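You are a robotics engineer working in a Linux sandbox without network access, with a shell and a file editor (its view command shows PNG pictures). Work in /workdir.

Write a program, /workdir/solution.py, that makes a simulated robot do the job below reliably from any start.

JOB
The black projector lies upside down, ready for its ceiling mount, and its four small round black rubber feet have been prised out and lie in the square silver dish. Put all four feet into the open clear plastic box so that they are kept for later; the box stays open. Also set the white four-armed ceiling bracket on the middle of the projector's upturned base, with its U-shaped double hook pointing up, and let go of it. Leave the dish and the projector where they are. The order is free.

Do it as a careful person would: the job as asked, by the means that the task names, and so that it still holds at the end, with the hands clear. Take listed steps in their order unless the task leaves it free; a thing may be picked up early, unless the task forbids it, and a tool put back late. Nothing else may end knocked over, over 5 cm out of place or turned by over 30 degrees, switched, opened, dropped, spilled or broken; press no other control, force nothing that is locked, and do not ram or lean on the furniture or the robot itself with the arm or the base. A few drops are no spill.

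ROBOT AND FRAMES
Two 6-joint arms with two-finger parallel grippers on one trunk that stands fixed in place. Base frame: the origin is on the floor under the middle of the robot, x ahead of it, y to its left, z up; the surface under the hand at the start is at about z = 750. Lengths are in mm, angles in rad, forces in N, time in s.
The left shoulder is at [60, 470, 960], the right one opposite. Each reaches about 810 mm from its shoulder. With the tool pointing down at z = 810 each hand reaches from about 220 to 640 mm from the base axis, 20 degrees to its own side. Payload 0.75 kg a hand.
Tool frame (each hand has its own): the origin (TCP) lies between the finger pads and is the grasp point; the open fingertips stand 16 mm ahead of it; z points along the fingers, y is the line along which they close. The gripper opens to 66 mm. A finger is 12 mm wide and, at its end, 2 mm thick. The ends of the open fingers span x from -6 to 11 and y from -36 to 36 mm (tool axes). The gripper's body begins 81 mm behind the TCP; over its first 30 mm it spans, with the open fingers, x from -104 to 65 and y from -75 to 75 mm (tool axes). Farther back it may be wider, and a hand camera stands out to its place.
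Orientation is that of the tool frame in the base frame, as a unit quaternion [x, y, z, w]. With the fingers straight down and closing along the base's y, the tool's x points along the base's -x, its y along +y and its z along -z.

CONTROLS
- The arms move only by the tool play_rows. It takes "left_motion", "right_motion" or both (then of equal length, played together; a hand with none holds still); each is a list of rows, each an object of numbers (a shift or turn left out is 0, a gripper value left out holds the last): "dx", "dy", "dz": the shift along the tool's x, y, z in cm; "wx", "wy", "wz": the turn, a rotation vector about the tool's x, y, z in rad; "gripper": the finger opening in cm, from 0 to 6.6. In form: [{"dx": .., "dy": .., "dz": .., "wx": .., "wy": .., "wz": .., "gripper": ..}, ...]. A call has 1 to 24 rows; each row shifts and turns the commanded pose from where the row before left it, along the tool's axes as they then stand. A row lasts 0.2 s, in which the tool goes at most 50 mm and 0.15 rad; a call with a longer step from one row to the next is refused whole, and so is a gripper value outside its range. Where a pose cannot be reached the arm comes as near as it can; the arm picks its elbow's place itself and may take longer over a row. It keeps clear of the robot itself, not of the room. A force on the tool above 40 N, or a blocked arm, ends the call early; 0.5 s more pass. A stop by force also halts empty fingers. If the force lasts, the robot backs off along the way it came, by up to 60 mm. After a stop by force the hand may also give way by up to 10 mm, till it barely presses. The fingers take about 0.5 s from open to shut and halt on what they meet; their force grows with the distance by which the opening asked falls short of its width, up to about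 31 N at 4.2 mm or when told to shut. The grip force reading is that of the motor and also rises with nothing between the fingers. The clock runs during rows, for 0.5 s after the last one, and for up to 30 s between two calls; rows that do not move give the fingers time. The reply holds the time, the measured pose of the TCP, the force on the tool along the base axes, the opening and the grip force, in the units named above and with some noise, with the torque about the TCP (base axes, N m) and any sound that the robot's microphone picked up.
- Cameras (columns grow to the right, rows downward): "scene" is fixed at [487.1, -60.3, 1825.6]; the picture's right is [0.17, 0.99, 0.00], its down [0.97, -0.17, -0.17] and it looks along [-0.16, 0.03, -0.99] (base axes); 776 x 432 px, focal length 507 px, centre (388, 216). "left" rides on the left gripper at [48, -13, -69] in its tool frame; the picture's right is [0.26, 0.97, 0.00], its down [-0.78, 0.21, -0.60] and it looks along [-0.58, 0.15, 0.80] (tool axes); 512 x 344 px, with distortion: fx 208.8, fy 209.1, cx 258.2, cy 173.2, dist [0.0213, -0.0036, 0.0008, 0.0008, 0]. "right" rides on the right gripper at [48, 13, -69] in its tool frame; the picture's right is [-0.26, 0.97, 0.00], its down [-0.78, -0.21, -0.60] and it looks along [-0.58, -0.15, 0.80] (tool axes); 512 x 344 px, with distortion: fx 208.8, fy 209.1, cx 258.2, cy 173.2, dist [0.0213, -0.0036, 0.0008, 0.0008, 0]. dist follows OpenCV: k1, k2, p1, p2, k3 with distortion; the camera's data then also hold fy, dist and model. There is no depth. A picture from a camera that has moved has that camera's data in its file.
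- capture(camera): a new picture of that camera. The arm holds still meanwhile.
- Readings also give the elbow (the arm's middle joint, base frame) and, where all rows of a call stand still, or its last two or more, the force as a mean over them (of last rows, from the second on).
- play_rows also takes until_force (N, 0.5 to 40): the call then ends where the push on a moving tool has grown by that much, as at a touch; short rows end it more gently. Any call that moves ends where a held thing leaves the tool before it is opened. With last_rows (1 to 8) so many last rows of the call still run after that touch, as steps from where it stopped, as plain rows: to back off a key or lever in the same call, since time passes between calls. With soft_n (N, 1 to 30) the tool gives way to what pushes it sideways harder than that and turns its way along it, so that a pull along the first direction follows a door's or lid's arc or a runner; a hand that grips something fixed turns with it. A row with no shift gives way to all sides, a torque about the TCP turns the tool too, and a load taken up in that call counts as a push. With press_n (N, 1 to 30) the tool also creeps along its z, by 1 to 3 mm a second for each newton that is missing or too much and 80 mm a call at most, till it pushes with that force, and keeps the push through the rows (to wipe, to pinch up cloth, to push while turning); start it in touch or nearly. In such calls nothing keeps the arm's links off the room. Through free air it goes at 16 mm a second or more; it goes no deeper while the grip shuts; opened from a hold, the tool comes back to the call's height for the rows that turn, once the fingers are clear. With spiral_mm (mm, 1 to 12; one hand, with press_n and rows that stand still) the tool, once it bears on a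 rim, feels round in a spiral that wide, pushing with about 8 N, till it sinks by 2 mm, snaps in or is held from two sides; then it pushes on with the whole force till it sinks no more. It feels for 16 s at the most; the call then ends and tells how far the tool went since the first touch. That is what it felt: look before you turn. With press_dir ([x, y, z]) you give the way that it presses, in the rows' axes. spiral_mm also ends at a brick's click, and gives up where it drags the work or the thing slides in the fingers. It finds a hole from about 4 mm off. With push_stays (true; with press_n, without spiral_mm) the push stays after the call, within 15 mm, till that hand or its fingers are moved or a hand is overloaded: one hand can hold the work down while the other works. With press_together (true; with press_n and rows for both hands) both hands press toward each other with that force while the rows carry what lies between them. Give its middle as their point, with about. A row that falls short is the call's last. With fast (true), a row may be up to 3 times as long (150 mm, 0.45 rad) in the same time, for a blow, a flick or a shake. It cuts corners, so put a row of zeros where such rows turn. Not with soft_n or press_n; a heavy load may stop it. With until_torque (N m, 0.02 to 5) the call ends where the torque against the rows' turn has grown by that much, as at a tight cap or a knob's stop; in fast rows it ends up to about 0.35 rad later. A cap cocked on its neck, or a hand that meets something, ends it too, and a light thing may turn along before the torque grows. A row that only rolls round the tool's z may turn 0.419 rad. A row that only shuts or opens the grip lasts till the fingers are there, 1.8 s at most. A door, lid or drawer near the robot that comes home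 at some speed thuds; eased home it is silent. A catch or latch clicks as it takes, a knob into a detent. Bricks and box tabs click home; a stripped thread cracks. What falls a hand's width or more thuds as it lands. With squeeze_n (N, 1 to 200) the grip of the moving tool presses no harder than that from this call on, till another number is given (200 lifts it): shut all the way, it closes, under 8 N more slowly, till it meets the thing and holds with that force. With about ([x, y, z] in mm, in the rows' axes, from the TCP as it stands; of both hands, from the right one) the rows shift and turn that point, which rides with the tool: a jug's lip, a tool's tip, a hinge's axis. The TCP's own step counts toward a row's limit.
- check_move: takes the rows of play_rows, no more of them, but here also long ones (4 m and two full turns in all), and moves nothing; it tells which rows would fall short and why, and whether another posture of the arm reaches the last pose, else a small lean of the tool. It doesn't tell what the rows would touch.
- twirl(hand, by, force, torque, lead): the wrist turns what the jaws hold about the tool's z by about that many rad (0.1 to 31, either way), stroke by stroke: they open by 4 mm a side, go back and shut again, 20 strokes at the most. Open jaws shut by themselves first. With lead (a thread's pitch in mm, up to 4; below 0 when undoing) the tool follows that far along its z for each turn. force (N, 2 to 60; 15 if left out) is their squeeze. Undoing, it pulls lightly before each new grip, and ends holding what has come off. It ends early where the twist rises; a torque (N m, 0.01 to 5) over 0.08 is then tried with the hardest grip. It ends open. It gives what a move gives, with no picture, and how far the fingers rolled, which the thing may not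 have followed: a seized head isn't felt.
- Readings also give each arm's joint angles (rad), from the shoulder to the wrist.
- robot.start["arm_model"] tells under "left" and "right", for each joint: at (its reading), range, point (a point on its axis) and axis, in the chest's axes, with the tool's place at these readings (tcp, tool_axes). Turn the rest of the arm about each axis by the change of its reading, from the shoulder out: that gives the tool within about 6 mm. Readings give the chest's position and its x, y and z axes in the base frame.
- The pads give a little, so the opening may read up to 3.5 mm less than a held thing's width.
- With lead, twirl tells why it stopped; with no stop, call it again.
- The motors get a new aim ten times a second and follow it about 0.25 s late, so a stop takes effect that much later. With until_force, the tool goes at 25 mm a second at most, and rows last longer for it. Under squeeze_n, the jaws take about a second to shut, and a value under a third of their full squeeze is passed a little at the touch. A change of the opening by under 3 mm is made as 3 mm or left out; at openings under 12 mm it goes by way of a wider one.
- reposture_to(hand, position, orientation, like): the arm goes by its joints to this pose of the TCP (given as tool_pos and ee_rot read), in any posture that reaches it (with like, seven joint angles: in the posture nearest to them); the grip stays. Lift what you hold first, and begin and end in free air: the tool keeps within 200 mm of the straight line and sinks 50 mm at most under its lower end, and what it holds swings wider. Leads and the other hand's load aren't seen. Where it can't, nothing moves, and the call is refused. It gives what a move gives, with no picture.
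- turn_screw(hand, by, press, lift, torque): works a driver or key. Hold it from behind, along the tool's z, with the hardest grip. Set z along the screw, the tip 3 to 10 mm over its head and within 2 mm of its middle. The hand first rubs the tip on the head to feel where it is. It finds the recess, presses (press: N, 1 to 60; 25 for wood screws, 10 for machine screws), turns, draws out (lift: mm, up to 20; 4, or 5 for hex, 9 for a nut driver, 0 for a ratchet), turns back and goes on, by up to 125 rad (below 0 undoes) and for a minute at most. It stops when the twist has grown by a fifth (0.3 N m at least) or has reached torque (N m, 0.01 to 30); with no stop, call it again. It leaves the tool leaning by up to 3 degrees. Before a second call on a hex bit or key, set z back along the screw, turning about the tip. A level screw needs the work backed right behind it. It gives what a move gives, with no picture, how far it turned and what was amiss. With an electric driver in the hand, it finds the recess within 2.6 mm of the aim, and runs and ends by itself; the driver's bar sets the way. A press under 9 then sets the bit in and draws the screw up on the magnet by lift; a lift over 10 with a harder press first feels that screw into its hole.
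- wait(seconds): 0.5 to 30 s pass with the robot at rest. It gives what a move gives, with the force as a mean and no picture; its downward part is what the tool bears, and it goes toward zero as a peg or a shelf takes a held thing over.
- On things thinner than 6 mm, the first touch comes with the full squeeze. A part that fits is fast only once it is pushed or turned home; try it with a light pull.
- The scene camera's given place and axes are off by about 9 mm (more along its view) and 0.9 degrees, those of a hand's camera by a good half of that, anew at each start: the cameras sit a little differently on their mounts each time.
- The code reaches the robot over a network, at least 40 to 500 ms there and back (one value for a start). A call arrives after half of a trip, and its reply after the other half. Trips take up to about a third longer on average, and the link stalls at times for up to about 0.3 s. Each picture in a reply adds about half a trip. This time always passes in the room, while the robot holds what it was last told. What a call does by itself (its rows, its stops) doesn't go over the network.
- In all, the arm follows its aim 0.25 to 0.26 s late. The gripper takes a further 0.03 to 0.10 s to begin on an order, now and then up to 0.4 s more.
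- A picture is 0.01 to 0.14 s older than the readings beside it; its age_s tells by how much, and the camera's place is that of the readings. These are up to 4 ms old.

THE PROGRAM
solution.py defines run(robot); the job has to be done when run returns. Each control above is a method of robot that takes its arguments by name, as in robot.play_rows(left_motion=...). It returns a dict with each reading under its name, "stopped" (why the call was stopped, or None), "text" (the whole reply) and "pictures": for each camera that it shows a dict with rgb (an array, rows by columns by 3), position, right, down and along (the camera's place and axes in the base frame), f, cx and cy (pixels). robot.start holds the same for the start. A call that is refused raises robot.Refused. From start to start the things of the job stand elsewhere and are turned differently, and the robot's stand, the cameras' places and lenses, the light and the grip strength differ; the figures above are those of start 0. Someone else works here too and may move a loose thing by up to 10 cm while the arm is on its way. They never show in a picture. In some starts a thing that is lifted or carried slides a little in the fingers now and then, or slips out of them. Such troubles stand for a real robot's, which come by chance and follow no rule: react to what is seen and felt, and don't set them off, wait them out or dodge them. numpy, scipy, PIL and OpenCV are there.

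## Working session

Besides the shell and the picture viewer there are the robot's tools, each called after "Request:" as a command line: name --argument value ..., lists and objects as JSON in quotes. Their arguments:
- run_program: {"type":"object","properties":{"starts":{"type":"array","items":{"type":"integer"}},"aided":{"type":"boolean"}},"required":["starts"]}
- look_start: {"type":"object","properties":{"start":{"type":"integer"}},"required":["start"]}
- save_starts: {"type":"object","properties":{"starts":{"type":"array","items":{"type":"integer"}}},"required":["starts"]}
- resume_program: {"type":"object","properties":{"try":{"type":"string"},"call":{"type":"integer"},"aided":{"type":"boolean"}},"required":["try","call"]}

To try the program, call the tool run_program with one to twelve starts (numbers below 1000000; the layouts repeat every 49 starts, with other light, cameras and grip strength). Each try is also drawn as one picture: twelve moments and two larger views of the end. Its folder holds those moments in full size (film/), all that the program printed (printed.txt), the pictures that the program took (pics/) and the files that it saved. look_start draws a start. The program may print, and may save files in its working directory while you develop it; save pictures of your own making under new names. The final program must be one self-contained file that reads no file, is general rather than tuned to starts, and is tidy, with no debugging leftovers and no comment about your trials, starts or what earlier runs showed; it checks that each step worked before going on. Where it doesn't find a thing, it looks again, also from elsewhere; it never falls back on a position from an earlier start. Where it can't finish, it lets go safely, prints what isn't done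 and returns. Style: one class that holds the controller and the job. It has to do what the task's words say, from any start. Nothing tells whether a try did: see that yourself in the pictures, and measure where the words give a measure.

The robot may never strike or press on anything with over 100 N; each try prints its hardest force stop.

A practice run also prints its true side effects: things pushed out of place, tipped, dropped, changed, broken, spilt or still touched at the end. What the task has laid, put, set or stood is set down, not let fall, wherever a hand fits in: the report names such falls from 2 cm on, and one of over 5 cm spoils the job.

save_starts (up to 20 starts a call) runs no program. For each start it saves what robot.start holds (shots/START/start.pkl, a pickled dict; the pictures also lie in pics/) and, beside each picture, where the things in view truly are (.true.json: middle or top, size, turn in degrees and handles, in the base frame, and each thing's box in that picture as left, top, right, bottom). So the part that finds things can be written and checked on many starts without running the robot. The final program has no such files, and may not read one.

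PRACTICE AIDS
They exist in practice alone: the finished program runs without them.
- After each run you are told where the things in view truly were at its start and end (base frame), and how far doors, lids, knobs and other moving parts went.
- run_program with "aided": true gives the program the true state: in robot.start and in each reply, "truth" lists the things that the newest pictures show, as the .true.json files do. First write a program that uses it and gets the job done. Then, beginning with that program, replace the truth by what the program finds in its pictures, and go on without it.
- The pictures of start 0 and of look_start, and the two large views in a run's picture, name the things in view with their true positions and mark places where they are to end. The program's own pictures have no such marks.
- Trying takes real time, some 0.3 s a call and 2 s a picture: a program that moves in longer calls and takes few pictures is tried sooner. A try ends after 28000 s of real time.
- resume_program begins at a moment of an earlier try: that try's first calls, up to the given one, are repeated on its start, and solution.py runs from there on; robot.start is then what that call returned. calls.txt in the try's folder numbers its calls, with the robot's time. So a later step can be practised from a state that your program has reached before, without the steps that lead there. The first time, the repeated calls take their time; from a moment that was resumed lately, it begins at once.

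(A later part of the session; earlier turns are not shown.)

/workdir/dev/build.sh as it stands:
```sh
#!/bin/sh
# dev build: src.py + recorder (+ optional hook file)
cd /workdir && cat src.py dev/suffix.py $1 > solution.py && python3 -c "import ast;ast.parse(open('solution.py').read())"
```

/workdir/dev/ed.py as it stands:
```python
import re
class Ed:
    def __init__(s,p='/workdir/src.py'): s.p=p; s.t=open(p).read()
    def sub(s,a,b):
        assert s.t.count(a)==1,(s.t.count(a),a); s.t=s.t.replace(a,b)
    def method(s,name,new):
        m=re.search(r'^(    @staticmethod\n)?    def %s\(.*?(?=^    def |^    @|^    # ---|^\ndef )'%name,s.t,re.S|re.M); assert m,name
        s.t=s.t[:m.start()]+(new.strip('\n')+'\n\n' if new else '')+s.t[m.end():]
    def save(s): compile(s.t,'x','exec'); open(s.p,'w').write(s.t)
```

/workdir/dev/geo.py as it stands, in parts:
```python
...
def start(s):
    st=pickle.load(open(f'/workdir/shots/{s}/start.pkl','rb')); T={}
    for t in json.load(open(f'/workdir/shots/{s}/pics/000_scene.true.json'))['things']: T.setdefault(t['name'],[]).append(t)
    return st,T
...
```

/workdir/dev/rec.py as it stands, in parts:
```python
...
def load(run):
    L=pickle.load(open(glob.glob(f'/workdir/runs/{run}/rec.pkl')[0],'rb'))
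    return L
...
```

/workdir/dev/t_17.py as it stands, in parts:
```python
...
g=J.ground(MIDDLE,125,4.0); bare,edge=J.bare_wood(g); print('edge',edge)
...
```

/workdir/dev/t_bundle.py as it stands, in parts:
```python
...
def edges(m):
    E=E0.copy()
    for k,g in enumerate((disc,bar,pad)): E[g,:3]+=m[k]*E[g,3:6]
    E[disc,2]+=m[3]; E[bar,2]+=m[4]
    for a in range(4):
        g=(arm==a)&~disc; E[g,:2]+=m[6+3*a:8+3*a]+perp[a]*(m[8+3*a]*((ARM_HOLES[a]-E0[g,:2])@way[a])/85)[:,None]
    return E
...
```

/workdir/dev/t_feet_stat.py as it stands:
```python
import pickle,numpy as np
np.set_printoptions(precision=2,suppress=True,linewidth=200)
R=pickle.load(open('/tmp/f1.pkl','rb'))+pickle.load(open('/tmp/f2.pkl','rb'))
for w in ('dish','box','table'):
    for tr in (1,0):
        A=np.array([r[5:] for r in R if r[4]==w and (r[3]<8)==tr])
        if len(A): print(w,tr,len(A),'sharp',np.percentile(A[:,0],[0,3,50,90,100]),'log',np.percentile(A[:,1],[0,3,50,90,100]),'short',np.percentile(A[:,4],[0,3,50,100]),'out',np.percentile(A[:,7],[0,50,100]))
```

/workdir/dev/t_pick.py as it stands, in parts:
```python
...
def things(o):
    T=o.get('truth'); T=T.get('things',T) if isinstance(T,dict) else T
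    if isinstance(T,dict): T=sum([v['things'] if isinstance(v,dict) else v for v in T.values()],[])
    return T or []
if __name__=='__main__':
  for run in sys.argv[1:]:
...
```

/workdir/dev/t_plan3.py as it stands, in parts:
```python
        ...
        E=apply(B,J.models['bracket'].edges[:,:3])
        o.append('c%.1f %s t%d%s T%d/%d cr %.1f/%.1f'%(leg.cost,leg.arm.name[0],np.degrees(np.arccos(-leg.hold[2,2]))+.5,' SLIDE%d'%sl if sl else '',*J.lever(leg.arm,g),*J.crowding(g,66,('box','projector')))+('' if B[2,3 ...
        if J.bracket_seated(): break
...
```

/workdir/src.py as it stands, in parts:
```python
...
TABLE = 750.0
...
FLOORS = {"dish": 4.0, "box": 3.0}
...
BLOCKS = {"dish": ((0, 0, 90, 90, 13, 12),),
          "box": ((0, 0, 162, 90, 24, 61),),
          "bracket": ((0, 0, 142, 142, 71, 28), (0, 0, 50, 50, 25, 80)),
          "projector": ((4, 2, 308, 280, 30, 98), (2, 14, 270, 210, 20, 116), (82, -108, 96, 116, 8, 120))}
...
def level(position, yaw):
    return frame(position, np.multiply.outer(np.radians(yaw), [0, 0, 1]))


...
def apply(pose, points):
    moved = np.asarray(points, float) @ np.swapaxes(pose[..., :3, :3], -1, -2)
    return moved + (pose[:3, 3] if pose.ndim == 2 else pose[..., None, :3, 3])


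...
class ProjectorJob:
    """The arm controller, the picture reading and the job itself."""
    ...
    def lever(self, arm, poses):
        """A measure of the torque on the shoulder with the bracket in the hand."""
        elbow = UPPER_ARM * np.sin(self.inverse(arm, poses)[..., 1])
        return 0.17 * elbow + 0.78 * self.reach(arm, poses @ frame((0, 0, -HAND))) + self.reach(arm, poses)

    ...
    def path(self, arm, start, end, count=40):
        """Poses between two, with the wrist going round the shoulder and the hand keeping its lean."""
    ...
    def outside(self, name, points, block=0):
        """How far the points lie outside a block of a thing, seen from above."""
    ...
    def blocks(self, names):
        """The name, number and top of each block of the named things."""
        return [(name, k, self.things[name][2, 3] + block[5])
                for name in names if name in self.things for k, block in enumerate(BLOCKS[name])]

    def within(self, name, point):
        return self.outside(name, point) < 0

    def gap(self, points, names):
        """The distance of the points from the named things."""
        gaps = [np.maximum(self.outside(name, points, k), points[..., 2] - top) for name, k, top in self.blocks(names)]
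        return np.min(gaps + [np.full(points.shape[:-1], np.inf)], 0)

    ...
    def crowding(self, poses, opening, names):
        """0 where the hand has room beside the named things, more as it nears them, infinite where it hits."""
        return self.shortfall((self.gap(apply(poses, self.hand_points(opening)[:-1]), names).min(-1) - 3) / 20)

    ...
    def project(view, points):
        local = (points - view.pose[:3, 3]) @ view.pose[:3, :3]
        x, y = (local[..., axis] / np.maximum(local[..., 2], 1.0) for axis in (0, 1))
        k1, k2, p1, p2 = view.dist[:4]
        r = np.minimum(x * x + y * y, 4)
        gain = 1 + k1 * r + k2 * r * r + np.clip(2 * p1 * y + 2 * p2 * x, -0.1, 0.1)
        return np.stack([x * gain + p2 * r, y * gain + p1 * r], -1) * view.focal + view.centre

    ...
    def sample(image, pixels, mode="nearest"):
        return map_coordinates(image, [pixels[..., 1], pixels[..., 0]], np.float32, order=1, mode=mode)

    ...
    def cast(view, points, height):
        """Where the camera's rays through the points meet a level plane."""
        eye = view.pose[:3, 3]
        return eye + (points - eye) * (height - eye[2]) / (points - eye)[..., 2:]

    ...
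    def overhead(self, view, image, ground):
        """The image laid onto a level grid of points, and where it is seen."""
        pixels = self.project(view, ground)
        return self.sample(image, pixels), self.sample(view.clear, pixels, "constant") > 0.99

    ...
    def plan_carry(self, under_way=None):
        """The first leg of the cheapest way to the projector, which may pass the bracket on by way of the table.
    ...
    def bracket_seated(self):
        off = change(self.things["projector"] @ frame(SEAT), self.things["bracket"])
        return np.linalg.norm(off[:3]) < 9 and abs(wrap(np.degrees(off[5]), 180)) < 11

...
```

```bash
cd /workdir; cat > /tmp/a.py <<'E'
import sys; sys.path.insert(0,'/workdir/dev')
import geo,numpy as np
for s in range(35):
    st,T=geo.start(s); d=np.array(T['screw dish'][0]['centre'][:2])
    print(s,d,'box',np.array(T['food box'][0]['centre'][:2])-d,T['food box'][0]['yaw'],'proj',np.array(T['projector'][0]['centre'][:2])-d,T['projector'][0]['yaw'],'br',T['ceiling bracket'][0]['yaw'],[ (n,(np.array(t[0]['centre'][:2])-d).astype(int).tolist()) for n,t in T.items() if n not in('screw dish','food box','projector','ceiling bracket','rubber foot','dust filter') and np.linalg.norm(np.array(t[0]['centre'][:2])-[400,-20])<330])
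E
python3 /tmp/a.py
```

```text
0 [ 330. -100.] box [  58. -216.] 119.0 proj [ 81. 349.] -21.0 br -90.0 [('tilt foot', [61, 253]), ('lens cap', [101, 174]), ('focus ring', [105, 184]), ('second bracket arm', [214, -17]), ('first bracket arm', [151, -85]), ('second arm pivot', [227, -40]), ('first arm pivot', [172, -97]), ('bracket yoke', [230, -100])]
1 [330. -50.] box [  -5. -236.] 138.0 proj [ 84. 345.] -9.0 br -90.0 [('tilt foot', [84, 248]), ('first bracket arm', [151, -85]), ('first arm pivot', [172, -97]), ('lens cap', [139, 178]), ('bracket yoke', [230, -100]), ('focus ring', [140, 188]), ('fourth arm pivot', [233, -161]), ('fourth bracket arm', [246, -183])]
2 [330. -50.] box [  16. -292.] -49.0 proj [ 77. 344.] -52.0 br -90.0 [('lens cap', [4, 184]), ('focus ring', [12, 190]), ('tilt foot', [11, 272]), ('first bracket arm', [151, -85]), ('bracket yoke', [230, -99]), ('fourth arm pivot', [233, -160]), ('fourth bracket arm', [246, -183]), ('second arm pivot', [227, -39])]
3 [330.   0.] box [  28. -150.] 170.0 proj [ 70. 356.] -56.0 br -90.0 [('tilt foot', [-1, 290]), ('lens cap', [-14, 202]), ('focus ring', [-6, 207]), ('first bracket arm', [151, -85]), ('first arm pivot', [172, -97]), ('bracket yoke', [230, -99]), ('fourth arm pivot', [233, -160])]
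4 [330.   0.] box [ -23. -223.] 163.0 proj [ 10. 236.] -90.0 br -90.0 [('tilt foot', [-86, 220]), ('focus ring', [-135, 154]), ('lens cap', [-145, 154]), ('first bracket arm', [151, -85]), ('second bracket arm', [214, -17])]
5 [ 330. -100.] box [  29. -162.] -53.0 proj [ 65. 376.] -73.0 br -90.0 [('lens cap', [-60, 252]), ('focus ring', [-51, 255]), ('tilt foot', [-22, 332]), ('first bracket arm', [151, -85]), ('bracket yoke', [230, -99]), ('fourth arm pivot', [233, -160]), ('fourth bracket arm', [246, -183]), ('third arm pivot', [288, -103])]
6 [330. -50.] box [ -29. -296.] -108.0 proj [ 89. 460.] -49.0 br -90.0 [('lens cap', [27, 296]), ('focus ring', [34, 302]), ('first arm pivot', [172, -97]), ('first bracket arm', [151, -85]), ('second bracket arm', [214, -17]), ('bracket yoke', [230, -100]), ('fourth arm pivot', [233, -161]), ('fourth bracket arm', [246, -183]), ('third bracket arm', [299, -109])]
7 [ 330. -100.] box [  33. -230.] -28.0 proj [182. 282.] -37.0 br -90.0 [('tilt foot', [136, 196]), ('lens cap', [152, 109]), ('focus ring', [158, 117]), ('second bracket arm', [214, -17]), ('first bracket arm', [151, -85]), ('second arm pivot', [227, -40]), ('first arm pivot', [172, -97])]
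8 [330. -50.] box [  -1. -295.] 132.0 proj [ 79. 294.] -87.0 br -90.0 [('tilt foot', [-16, 274]), ('focus ring', [-63, 206]), ('lens cap', [-73, 206]), ('first arm pivot', [172, -97]), ('first bracket arm', [151, -85]), ('fourth arm pivot', [233, -160]), ('bracket yoke', [230, -99]), ('second bracket arm', [214, -17])]
9 [280. -50.] box [ -22. -259.] -111.0 proj [129. 344.] -81.0 br -90.0 [('lens cap', [-11, 239]), ('focus ring', [-2, 240]), ('tilt foot', [37, 313]), ('fourth arm pivot', [233, -160]), ('fourth bracket arm', [246, -183]), ('bracket yoke', [230, -99]), ('first arm pivot', [172, -97]), ('first bracket arm', [151, -85]), ('third bracket arm', [299, -109]), ('second arm pivot', [227, -39])]
10 [330.   0.] box [  15. -316.] 52.0 proj [ 62. 343.] -37.0 br -90.0 [('lens cap', [33, 170]), ('focus ring', [39, 178]), ('tilt foot', [17, 257]), ('first arm pivot', [172, -97]), ('first bracket arm', [151, -85]), ('fourth arm pivot', [233, -161]), ('bracket yoke', [230, -100]), ('second bracket arm', [214, -17])]
11 [380. -50.] box [  25. -229.] -141.0 proj [105. 326.] -62.0 br -90.0 [('lens cap', [6, 181]), ('focus ring', [14, 186]), ('tilt foot', [27, 267]), ('first bracket arm', [151, -85]), ('second bracket arm', [214, -17]), ('first arm pivot', [172, -97]), ('second arm pivot', [227, -39])]
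12 [330. -50.] box [  59. -181.] 65.0 proj [150. 268.] -115.0 br -90.0 [('tilt foot', [56, 294]), ('focus ring', [-16, 255]), ('lens cap', [-25, 259]), ('first bracket arm', [151, -85]), ('first arm pivot', [172, -97]), ('bracket yoke', [230, -99]), ('second arm pivot', [227, -39]), ('second bracket arm', [214, -17])]
13 [380. -50.] box [  62. -245.] 179.0 proj [ 94. 307.] -7.0 br -90.0 [('tilt foot', [97, 210]), ('lens cap', [155, 142]), ('focus ring', [156, 152]), ('first bracket arm', [151, -85]), ('second bracket arm', [214, -17]), ('bracket yoke', [230, -100]), ('fourth arm pivot', [233, -161])]
14 [380. -50.] box [  13. -317.] 111.0 proj [ 92. 314.] -47.0 br -90.0 [('tilt foot', [32, 237]), ('lens cap', [33, 149]), ('focus ring', [40, 155]), ('first bracket arm', [151, -85]), ('second bracket arm', [214, -17]), ('first arm pivot', [172, -97]), ('second arm pivot', [227, -40])]
15 [330.   0.] box [  39. -156.] 129.0 proj [116. 361.] -61.0 br -90.0 [('lens cap', [19, 215]), ('focus ring', [27, 219]), ('tilt foot', [39, 301]), ('first bracket arm', [151, -85]), ('first arm pivot', [172, -97]), ('second bracket arm', [214, -17]), ('second arm pivot', [227, -39]), ('bracket yoke', [230, -99])]
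16 [330. -50.] box [  12. -208.] 25.0 proj [ 93. 421.] -50.0 br -90.0 [('lens cap', [28, 258]), ('focus ring', [35, 265]), ('tilt foot', [30, 347]), ('first bracket arm', [151, -85]), ('first arm pivot', [172, -97]), ('second bracket arm', [214, -17]), ('second arm pivot', [227, -40]), ('bracket yoke', [230, -100])]
17 [330. -50.] box [  30. -126.] 5.0 proj [108. 283.] -49.0 br -90.0 [('tilt foot', [45, 209]), ('lens cap', [43, 120]), ('focus ring', [50, 127]), ('first bracket arm', [151, -85]), ('first arm pivot', [172, -97]), ('bracket yoke', [230, -100]), ('second bracket arm', [214, -17])]
18 [330.   0.] box [ 101. -279.] -179.0 proj [121. 248.] -103.0 br -90.0 [('lens cap', [-49, 204]), ('focus ring', [-39, 202]), ('tilt foot', [24, 255]), ('first bracket arm', [151, -85]), ('first arm pivot', [172, -97]), ('bracket yoke', [230, -99]), ('second bracket arm', [214, -17]), ('second arm pivot', [227, -39])]
19 [330.   0.] box [  52. -177.] 66.0 proj [ 56. 277.] -88.0 br -90.0 [('tilt foot', [-39, 258]), ('first arm pivot', [172, -97]), ('first bracket arm', [151, -85]), ('bracket yoke', [230, -100]), ('fourth arm pivot', [233, -161]), ('fourth bracket arm', [246, -183]), ('second bracket arm', [214, -17]), ('second arm pivot', [227, -40]), ('third arm pivot', [288, -103]), ('third bracket arm', [299, -109])]
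20 [330. -50.] box [  35. -278.] -69.0 proj [ 91. 299.] -32.0 br -90.0 [('tilt foot', [53, 209]), ('lens cap', [77, 124]), ('focus ring', [82, 132]), ('second bracket arm', [214, -17]), ('first bracket arm', [151, -85]), ('second arm pivot', [227, -40]), ('first arm pivot', [172, -97])]
21 [330.   0.] box [  68. -246.] -4.0 proj [ 47. 256.] -101.0 br -90.0 [('tilt foot', [-51, 259]), ('second bracket arm', [214, -17]), ('first bracket arm', [151, -85]), ('second arm pivot', [227, -40]), ('first arm pivot', [172, -97]), ('bracket yoke', [230, -100]), ('fourth arm pivot', [233, -161]), ('fourth bracket arm', [246, -183])]
22 [ 280. -100.] box [   2. -266.] -86.0 proj [170. 343.] -91.0 br -90.0 [('lens cap', [14, 262]), ('focus ring', [24, 262]), ('tilt foot', [74, 328]), ('first arm pivot', [172, -97]), ('first bracket arm', [151, -85]), ('second bracket arm', [214, -17]), ('bracket yoke', [230, -100]), ('second arm pivot', [227, -40])]
23 [330. -50.] box [ -13. -268.] -16.0 proj [ 87. 378.] -61.0 br -90.0 [('lens cap', [-10, 232]), ('focus ring', [-1, 236]), ('tilt foot', [10, 318]), ('first bracket arm', [151, -85]), ('first arm pivot', [172, -97]), ('bracket yoke', [230, -100]), ('fourth arm pivot', [233, -161]), ('fourth bracket arm', [246, -183])]
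24 [380. -50.] box [   2. -231.] -32.0 proj [137. 321.] -93.0 br -90.0 [('lens cap', [-23, 248]), ('focus ring', [-13, 248]), ('tilt foot', [40, 311]), ('first bracket arm', [151, -85]), ('first arm pivot', [172, -97]), ('second bracket arm', [214, -17])]
25 [330. -50.] box [   5. -157.] 83.0 proj [ 35. 518.] 1.0 br -90.0 [('first bracket arm', [151, -85]), ('first arm pivot', [172, -97]), ('bracket yoke', [230, -100]), ('fourth arm pivot', [233, -161]), ('second arm pivot', [227, -40])]
26 [330.   0.] box [  58. -229.] 118.0 proj [ 32. 425.] 2.0 br -90.0 [('first bracket arm', [151, -85]), ('first arm pivot', [172, -97]), ('bracket yoke', [230, -99]), ('lens cap', [120, 273]), ('focus ring', [120, 283]), ('fourth arm pivot', [233, -160]), ('fourth bracket arm', [246, -183])]
27 [330.   0.] box [  23. -169.] -114.0 proj [108. 276.] -78.0 br -90.0 [('lens cap', [-27, 164]), ('focus ring', [-18, 166]), ('tilt foot', [17, 240]), ('first bracket arm', [151, -85]), ('first arm pivot', [172, -97]), ('bracket yoke', [230, -99]), ('second arm pivot', [227, -39]), ('fourth arm pivot', [233, -160])]
28 [330.   0.] box [ -18. -230.] 168.0 proj [177. 298.] -110.0 br -90.0 [('focus ring', [12, 270]), ('lens cap', [3, 274]), ('first bracket arm', [151, -85]), ('bracket yoke', [230, -99]), ('fourth arm pivot', [233, -160]), ('fourth bracket arm', [246, -183]), ('second bracket arm', [214, -17])]
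29 [330. -50.] box [ -41. -315.] -85.0 proj [140. 286.] -115.0 br -90.0 [('first arm pivot', [172, -97]), ('first bracket arm', [151, -85]), ('focus ring', [-26, 273]), ('lens cap', [-35, 277]), ('fourth arm pivot', [233, -160]), ('bracket yoke', [230, -99]), ('tilt foot', [46, 312]), ('fourth bracket arm', [246, -183])]
30 [330.   0.] box [  26. -303.] -23.0 proj [ 84. 406.] -46.0 br -90.0 [('lens cap', [31, 239]), ('focus ring', [37, 246]), ('first bracket arm', [151, -85]), ('first arm pivot', [172, -97]), ('second bracket arm', [214, -17]), ('bracket yoke', [230, -100]), ('fourth arm pivot', [233, -161])]
31 [ 380. -100.] box [ -12. -316.] -166.0 proj [194. 307.] -104.0 br -90.0 [('lens cap', [24, 264]), ('focus ring', [33, 262]), ('tilt foot', [97, 314]), ('first arm pivot', [172, -97]), ('first bracket arm', [151, -85]), ('bracket yoke', [230, -100]), ('fourth arm pivot', [233, -161])]
32 [330.   0.] box [  26. -250.] -69.0 proj [ 85. 433.] -40.0 br -90.0 [('lens cap', [49, 261]), ('first bracket arm', [151, -85]), ('first arm pivot', [172, -97]), ('focus ring', [55, 269]), ('bracket yoke', [230, -100]), ('fourth arm pivot', [233, -161]), ('second arm pivot', [227, -40])]
33 [280. -50.] box [  23. -199.] 163.0 proj [110. 360.] -20.0 br -90.0 [('tilt foot', [92, 265]), ('lens cap', [133, 186]), ('focus ring', [136, 195]), ('first bracket arm', [151, -85]), ('first arm pivot', [172, -97]), ('second bracket arm', [214, -17]), ('second arm pivot', [227, -39]), ('bracket yoke', [230, -99])]
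34 [ 280. -100.] box [  37. -177.] 61.0 proj [ 66. 434.] 3.0 br -90.0 [('lens cap', [156, 282]), ('focus ring', [155, 292]), ('tilt foot', [87, 338]), ('second bracket arm', [214, -17]), ('second arm pivot', [227, -40]), ('first bracket arm', [151, -85]), ('first arm pivot', [172, -97]), ('bracket yoke', [230, -99]), ('fourth bracket arm', [246, -183]), ('fourth arm pivot', [233, -161])]
```

```bash
cd /workdir; cat > /tmp/e.py <<'E'
import sys; sys.path.insert(0,'dev')
from ed import Ed
e=Ed()
e.sub('''        bare[self.gap(ground, BLOCKS) < 14] = 1
''','''        for name, k, top in self.blocks(BLOCKS):
            for height in (TABLE, top):
                bare[self.outside(name, self.cast(self.scene, ground, height), k) < 14] = 1
''')
e.sub("((arms[:-4], np.inf), (np","((arms[:-4], 8.0), (np")
e.save()
E
python3 /tmp/e.py; sh dev/build.sh; OMP_NUM_THREADS=1 python3 dev/t_17.py 018_start17 | sed -n 16,18p
cat > dev/t_plan4.py <<'E'
import sys,time; sys.path.insert(0,'/workdir/dev'); sys.path.insert(0,'/workdir')
import geo,pickle
from src import *
class Fake:
    def __init__(s,st): s.start=st; s.next=st
N={'dish':'screw dish','box':'food box','bracket':'ceiling bracket','projector':'projector'}
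TS=[geo.start(s)[1] for s in range(35)]; st=geo.start(0)[0]
def rel(T,n): return np.r_[np.subtract(T[N[n]][0]['centre'][:2],T['screw dish'][0]['centre'][:2]),T[N[n]][0]['yaw']+44.2*(n=='bracket')]
def layout(seed):
    rng=np.random.default_rng(seed)
    while 1:
        J=ProjectorJob(Fake(st)); d=np.array(TS[rng.integers(35)]['screw dish'][0]['centre'][:2])
        for n in N:
            r=rel(TS[rng.integers(35)],n)+(rng.normal(0,[12,15,8]) if n in('box','projector') else 0); J.things[n]=level((*(d+r[:2]),750),r[2])
        E={n:apply(J.things[n],J.models[n].edges[:,:3]) for n in N}
        if min(J.gap(E[a]*[1,1,0]+[0,0,750],(b,)).min() for a,b in (('dish','box'),('dish','projector'),('bracket','box'),('bracket','projector')))>15: break
    J.bare_wood=lambda g:(np.uint8((g[...,0]>d[0]-100)&(g[...,0]<d[0]+380)&~((g[...,0]>d[0]+300)&(abs(g[...,1]-d[1]+240)<12))),d[0]-100)
    return J,d
if __name__=='__main__':
  for s in range(int(sys.argv[1]),int(sys.argv[2])):
    J,d=layout(s); o=[]
    for k in range(4):
        leg=J.plan_carry()
        if leg is None: o.append('NONE'); break
        sl=np.linalg.norm((leg.slid-J.things['bracket'])[:3,3]); g=np.array([leg.slid@leg.hold,leg.goal@leg.hold]); J.things['bracket']=B=leg.goal
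        E=apply(B,J.models['bracket'].edges[:,:3])
        o.append('c%.1f %s t%d%s T%d/%d cr %.1f/%.1f'%(leg.cost,leg.arm.name[0],np.degrees(np.arccos(-leg.hold[2,2]))+.5,' SLIDE%d'%sl if sl else '',*J.lever(leg.arm,g),*J.crowding(g,66,('box','projector')))+('' if B[2,3]>800 else ' (%d,%d) gap %d dish %d'%(*B[:2,3],J.gap(E,('box','projector')).min(),J.outside('dish',E[E[:,2]<760]).min())))
        if J.bracket_seated(): break
    print(s,d,J.things['projector'][:2,3].round(),' | '.join(o),flush=True)
E
export OMP_NUM_THREADS=1; (python3 dev/t_plan4.py 0 80 > /tmp/p1.txt & python3 dev/t_plan4.py 80 160 > /tmp/p2.txt; wait); cat /tmp/p1.txt /tmp/p2.txt | grep -E "NONE|\] c(1[7-9]|[2-9][0-9])\.|dish -"
```

```text
dust filter [368.0, 360.0, 817.0] -49.0
edge 242.0
(np.float64(34.6587956822127), 'right', array([384., -65., 750.]))
Still running in the background as job /tmp/bash_jobs.1000/57c2d1b4fb39 (pid 5077).
```

```bash
cat /tmp/bash_jobs.1000/57c2d1b4fb39/stdout; cat /tmp/p1.txt /tmp/p2.txt | wc -l
```

```text
dust filter [368.0, 360.0, 817.0] -49.0
edge 242.0
(np.float64(34.6587956822127), 'right', array([384., -65., 750.]))
0 [ 380. -100.] [449. 234.] c18.2 r t30 SLIDE39 T1007/1008 cr 0.0/0.0 (429,-47) gap 33 dish 19 | c7.8 l t35 T1091/779 cr 0.5/0.0
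13 [ 380. -100.] [510. 176.] NONE
18 [ 380. -100.] [513. 230.] c18.5 r t30 SLIDE39 T1007/996 cr 0.0/0.0 (429,-56) gap 40 dish 19 | c8.1 l t35 T1104/933 cr 0.1/0.0
24 [380. -50.] [478. 230.] c18.4 r t35 SLIDE60 T1001/1002 cr 0.0/0.0 (429,-56) gap 15 dish 25 | c8.8 l t35 T1101/856 cr 0.5/0.0
80 [ 380. -100.] [532. 170.] NONE
85 [380. -50.] [506. 202.] c18.9 r t30 SLIDE60 T1011/996 cr 0.0/0.0 (429,-56) gap 12 dish 25 | c9.4 l t35 T1104/910 cr 0.6/0.0
98 [380. -50.] [481. 285.] c18.8 r t45 SLIDE50 T1044/1054 cr 0.0/0.0 (429,-2) gap 23 dish 19 | c5.3 l t25 T1051/858 cr 0.6/0.0
160
```

```bash
cd /workdir; python3 dev/t_feet_stat.py; python3 - <<'E'
import pickle,numpy as np
R=pickle.load(open('/tmp/f1.pkl','rb'))+pickle.load(open('/tmp/f2.pkl','rb'))
for r in R:
    if r[3]>=8 and r[6]>0.17: print(r[:3],round(r[3]),r[4],np.round(r[5:],2))
E
```

```text
dish 1 199 sharp [0.33 0.37 0.53 0.67 0.78] log [0.31 0.39 0.58 0.85 0.97] short [ 6.83  9.81 10.63 11.58] out [-37.03 -26.52 -16.94]
dish 0 26 sharp [0.04 0.07 0.34 0.68 2.14] log [0.05 0.06 0.19 0.53 0.97] short [ 5.96  6.29  9.   12.51] out [-35.2  -11.83  -1.29]
box 1 87 sharp [0.35 0.36 0.49 0.57 0.66] log [0.25 0.28 0.46 0.55 0.6 ] short [ 5.75  9.01 10.25 10.63] out [ 83.71 187.36 297.48]
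box 0 12 sharp [0.12 0.15 0.48 0.53 0.55] log [0.06 0.08 0.5  0.55 0.56] short [ 8.26  8.7  10.32 11.92] out [174.99 194.83 213.49]
table 0 3 sharp [0.11 0.11 0.12 0.14 0.14] log [0.06 0.07 0.11 0.12 0.12] short [ 5.53  5.78  9.66 11.76] out [  3.99   5.29 156.5 ]
('018_start17', 7, 'dish') 8 dish [  0.52   0.51 170.36   0.62   8.1   11.41   0.29 -27.37]
('018_start17', 39, 'dish') 16 dish [  0.31   0.27 101.94   0.62   7.11   9.82   0.45 -16.18]
('018_start9', 115, 'dish') 27 dish [  2.14   0.2  125.62   0.62   9.16  12.67   0.48  -7.48]
('018_start19', 102, 'dish') 9 dish [ 4.0000e-02  1.8000e-01  1.1375e+02  5.0000e-01  6.6900e+00  1.6970e+01
  8.0000e-02 -3.5200e+01]
('018_start27', 7, 'dish') 9 dish [  0.38   0.34 185.75   0.62   9.95  10.92   0.37 -25.85]
('018_start27', 7, 'dish') 9 dish [  0.35   0.35 196.92   0.62   9.39  10.54   0.4  -25.85]
('018_start27', 7, 'dish') 10 dish [  0.35   0.34 192.33   0.62   9.7   10.94   0.36 -25.97]
('018_start27', 7, 'dish') 11 dish [  0.34   0.3  202.72   0.62  10.66  12.56   0.32 -28.53]
('017_start4', 85, 'dish') 9 dish [  0.46   0.51 182.73   0.62  10.29  11.15   0.33 -25.34]
('017_start4', 97, 'box') 9 box [  0.55   0.53 178.92   0.62  10.15  11.62   0.34 193.72]
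('017_start4', 97, 'box') 9 box [  0.48   0.53 182.05   0.62  10.39  11.13   0.3  194.9 ]
('017_start4', 97, 'box') 8 box [  0.5    0.56 181.28   0.62  10.42  11.15   0.28 213.49]
('017_start4', 100, 'box') 8 box [  0.49   0.48 185.15   0.62  10.27  11.28   0.36 192.79]
('017_start4', 100, 'box') 9 box [  0.49   0.48 181.79   0.62  10.48  11.03   0.35 194.18]
('017_start4', 100, 'box') 8 box [  0.53   0.55 177.96   0.62  10.38  10.8    0.31 212.79]
('017_start4', 108, 'box') 8 box [  0.49   0.48 197.81   0.62  10.24  10.51   0.34 198.67]
('017_start4', 108, 'box') 8 box [  0.46   0.51 200.9    0.62  10.21  11.01   0.3  194.85]
('017_start4', 108, 'box') 8 box [  0.48   0.54 200.52   0.62  10.41  10.94   0.29 212.83]
('017_start7', 9, 'dish') 8 dish [  0.71   0.97 108.61   0.62  10.71  11.32   0.26 -26.59]
('017_start7', 30, 'dish') 9 dish [  0.51   0.55 178.94   0.62  10.48  11.1    0.31 -26.33]
('017_start7', 30, 'dish') 8 dish [  0.49   0.55 187.85   0.62  10.61  11.34   0.32 -26.68]
('017_start7', 30, 'dish') 8 dish [  0.49   0.5  187.17   0.62  10.57  11.45   0.3  -26.44]
('017_start7', 34, 'dish') 22 dish [  0.6    0.23 130.53   0.62  10.05  13.74   0.39  -2.5 ]
('011_start1', 33, 'dish') 52 dish [  0.66   0.18 111.14   0.62   7.08   8.37   0.49  -2.21]
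```

```bash
cd /workdir; cat > /tmp/e.py <<'E'
import sys; sys.path.insert(0,'dev')
from ed import Ed
e=Ed()
e.method('feet_in','''
    def feet_in(self, view, centre, reach):
        """The places of the small round black spots that a picture shows round a point; reflections are blurred."""
        step, sharp, grey = (0.5, 0.2, 0.2) if view.arm else (1.0, 0.0, 0.4)
        ground = self.ground((*centre[:2], TABLE + 5), int(reach / step), step)
        light, seen = self.overhead(view, view.light, ground)
        disc = cv2.getStructuringElement(cv2.MORPH_ELLIPSE, (int(20 / step) + 1,) * 2)
        shade = light / (cv2.morphologyEx(light, cv2.MORPH_CLOSE, disc) + 1)
        sharpness = np.hypot(*np.gradient(np.log(light + 5), step))
        feet = []
        for limit in (0.62, 0.5, 0.4):
            _, labels, boxes, _ = cv2.connectedComponentsWithStats(np.uint8((shade < limit) & seen))
            areas = boxes[:, 4] * step ** 2
            for k in np.flatnonzero((areas > 35) & (areas < 190)):
                spot = ground[labels == k]
                rim = cv2.morphologyEx(np.uint8(labels == k), cv2.MORPH_GRADIENT, np.ones((3, 3))) > 0
                short, long = 4 * np.sqrt(np.abs(np.linalg.eigvalsh(np.cov(spot[:, :2].T))))
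                place = spot.mean(0)
                if (short < 5.5 or long > 17 or areas[k] < 0.92 * np.pi * short * long / 4
                        or self.sample(view.redness, self.project(view, place[None]))[0] > grey
                        or np.median(sharpness[rim]) < sharp or -7 < self.outside("dish", place) < 0
                        or self.within("projector", place) or self.within("bracket", place)):
                    continue
                floor = TABLE + max([0] + [FLOORS[name] for name in FLOORS if self.within(name, place)])
                place = self.cast(view, place, floor + 2.5) - [0, 0, 2.5]
                if all(np.linalg.norm(place - foot) > 7 for foot in feet):
                    feet.append(place)
        return feet
''')
e.save()
E
python3 /tmp/e.py; sh dev/build.sh
```

```text
(no output)
```

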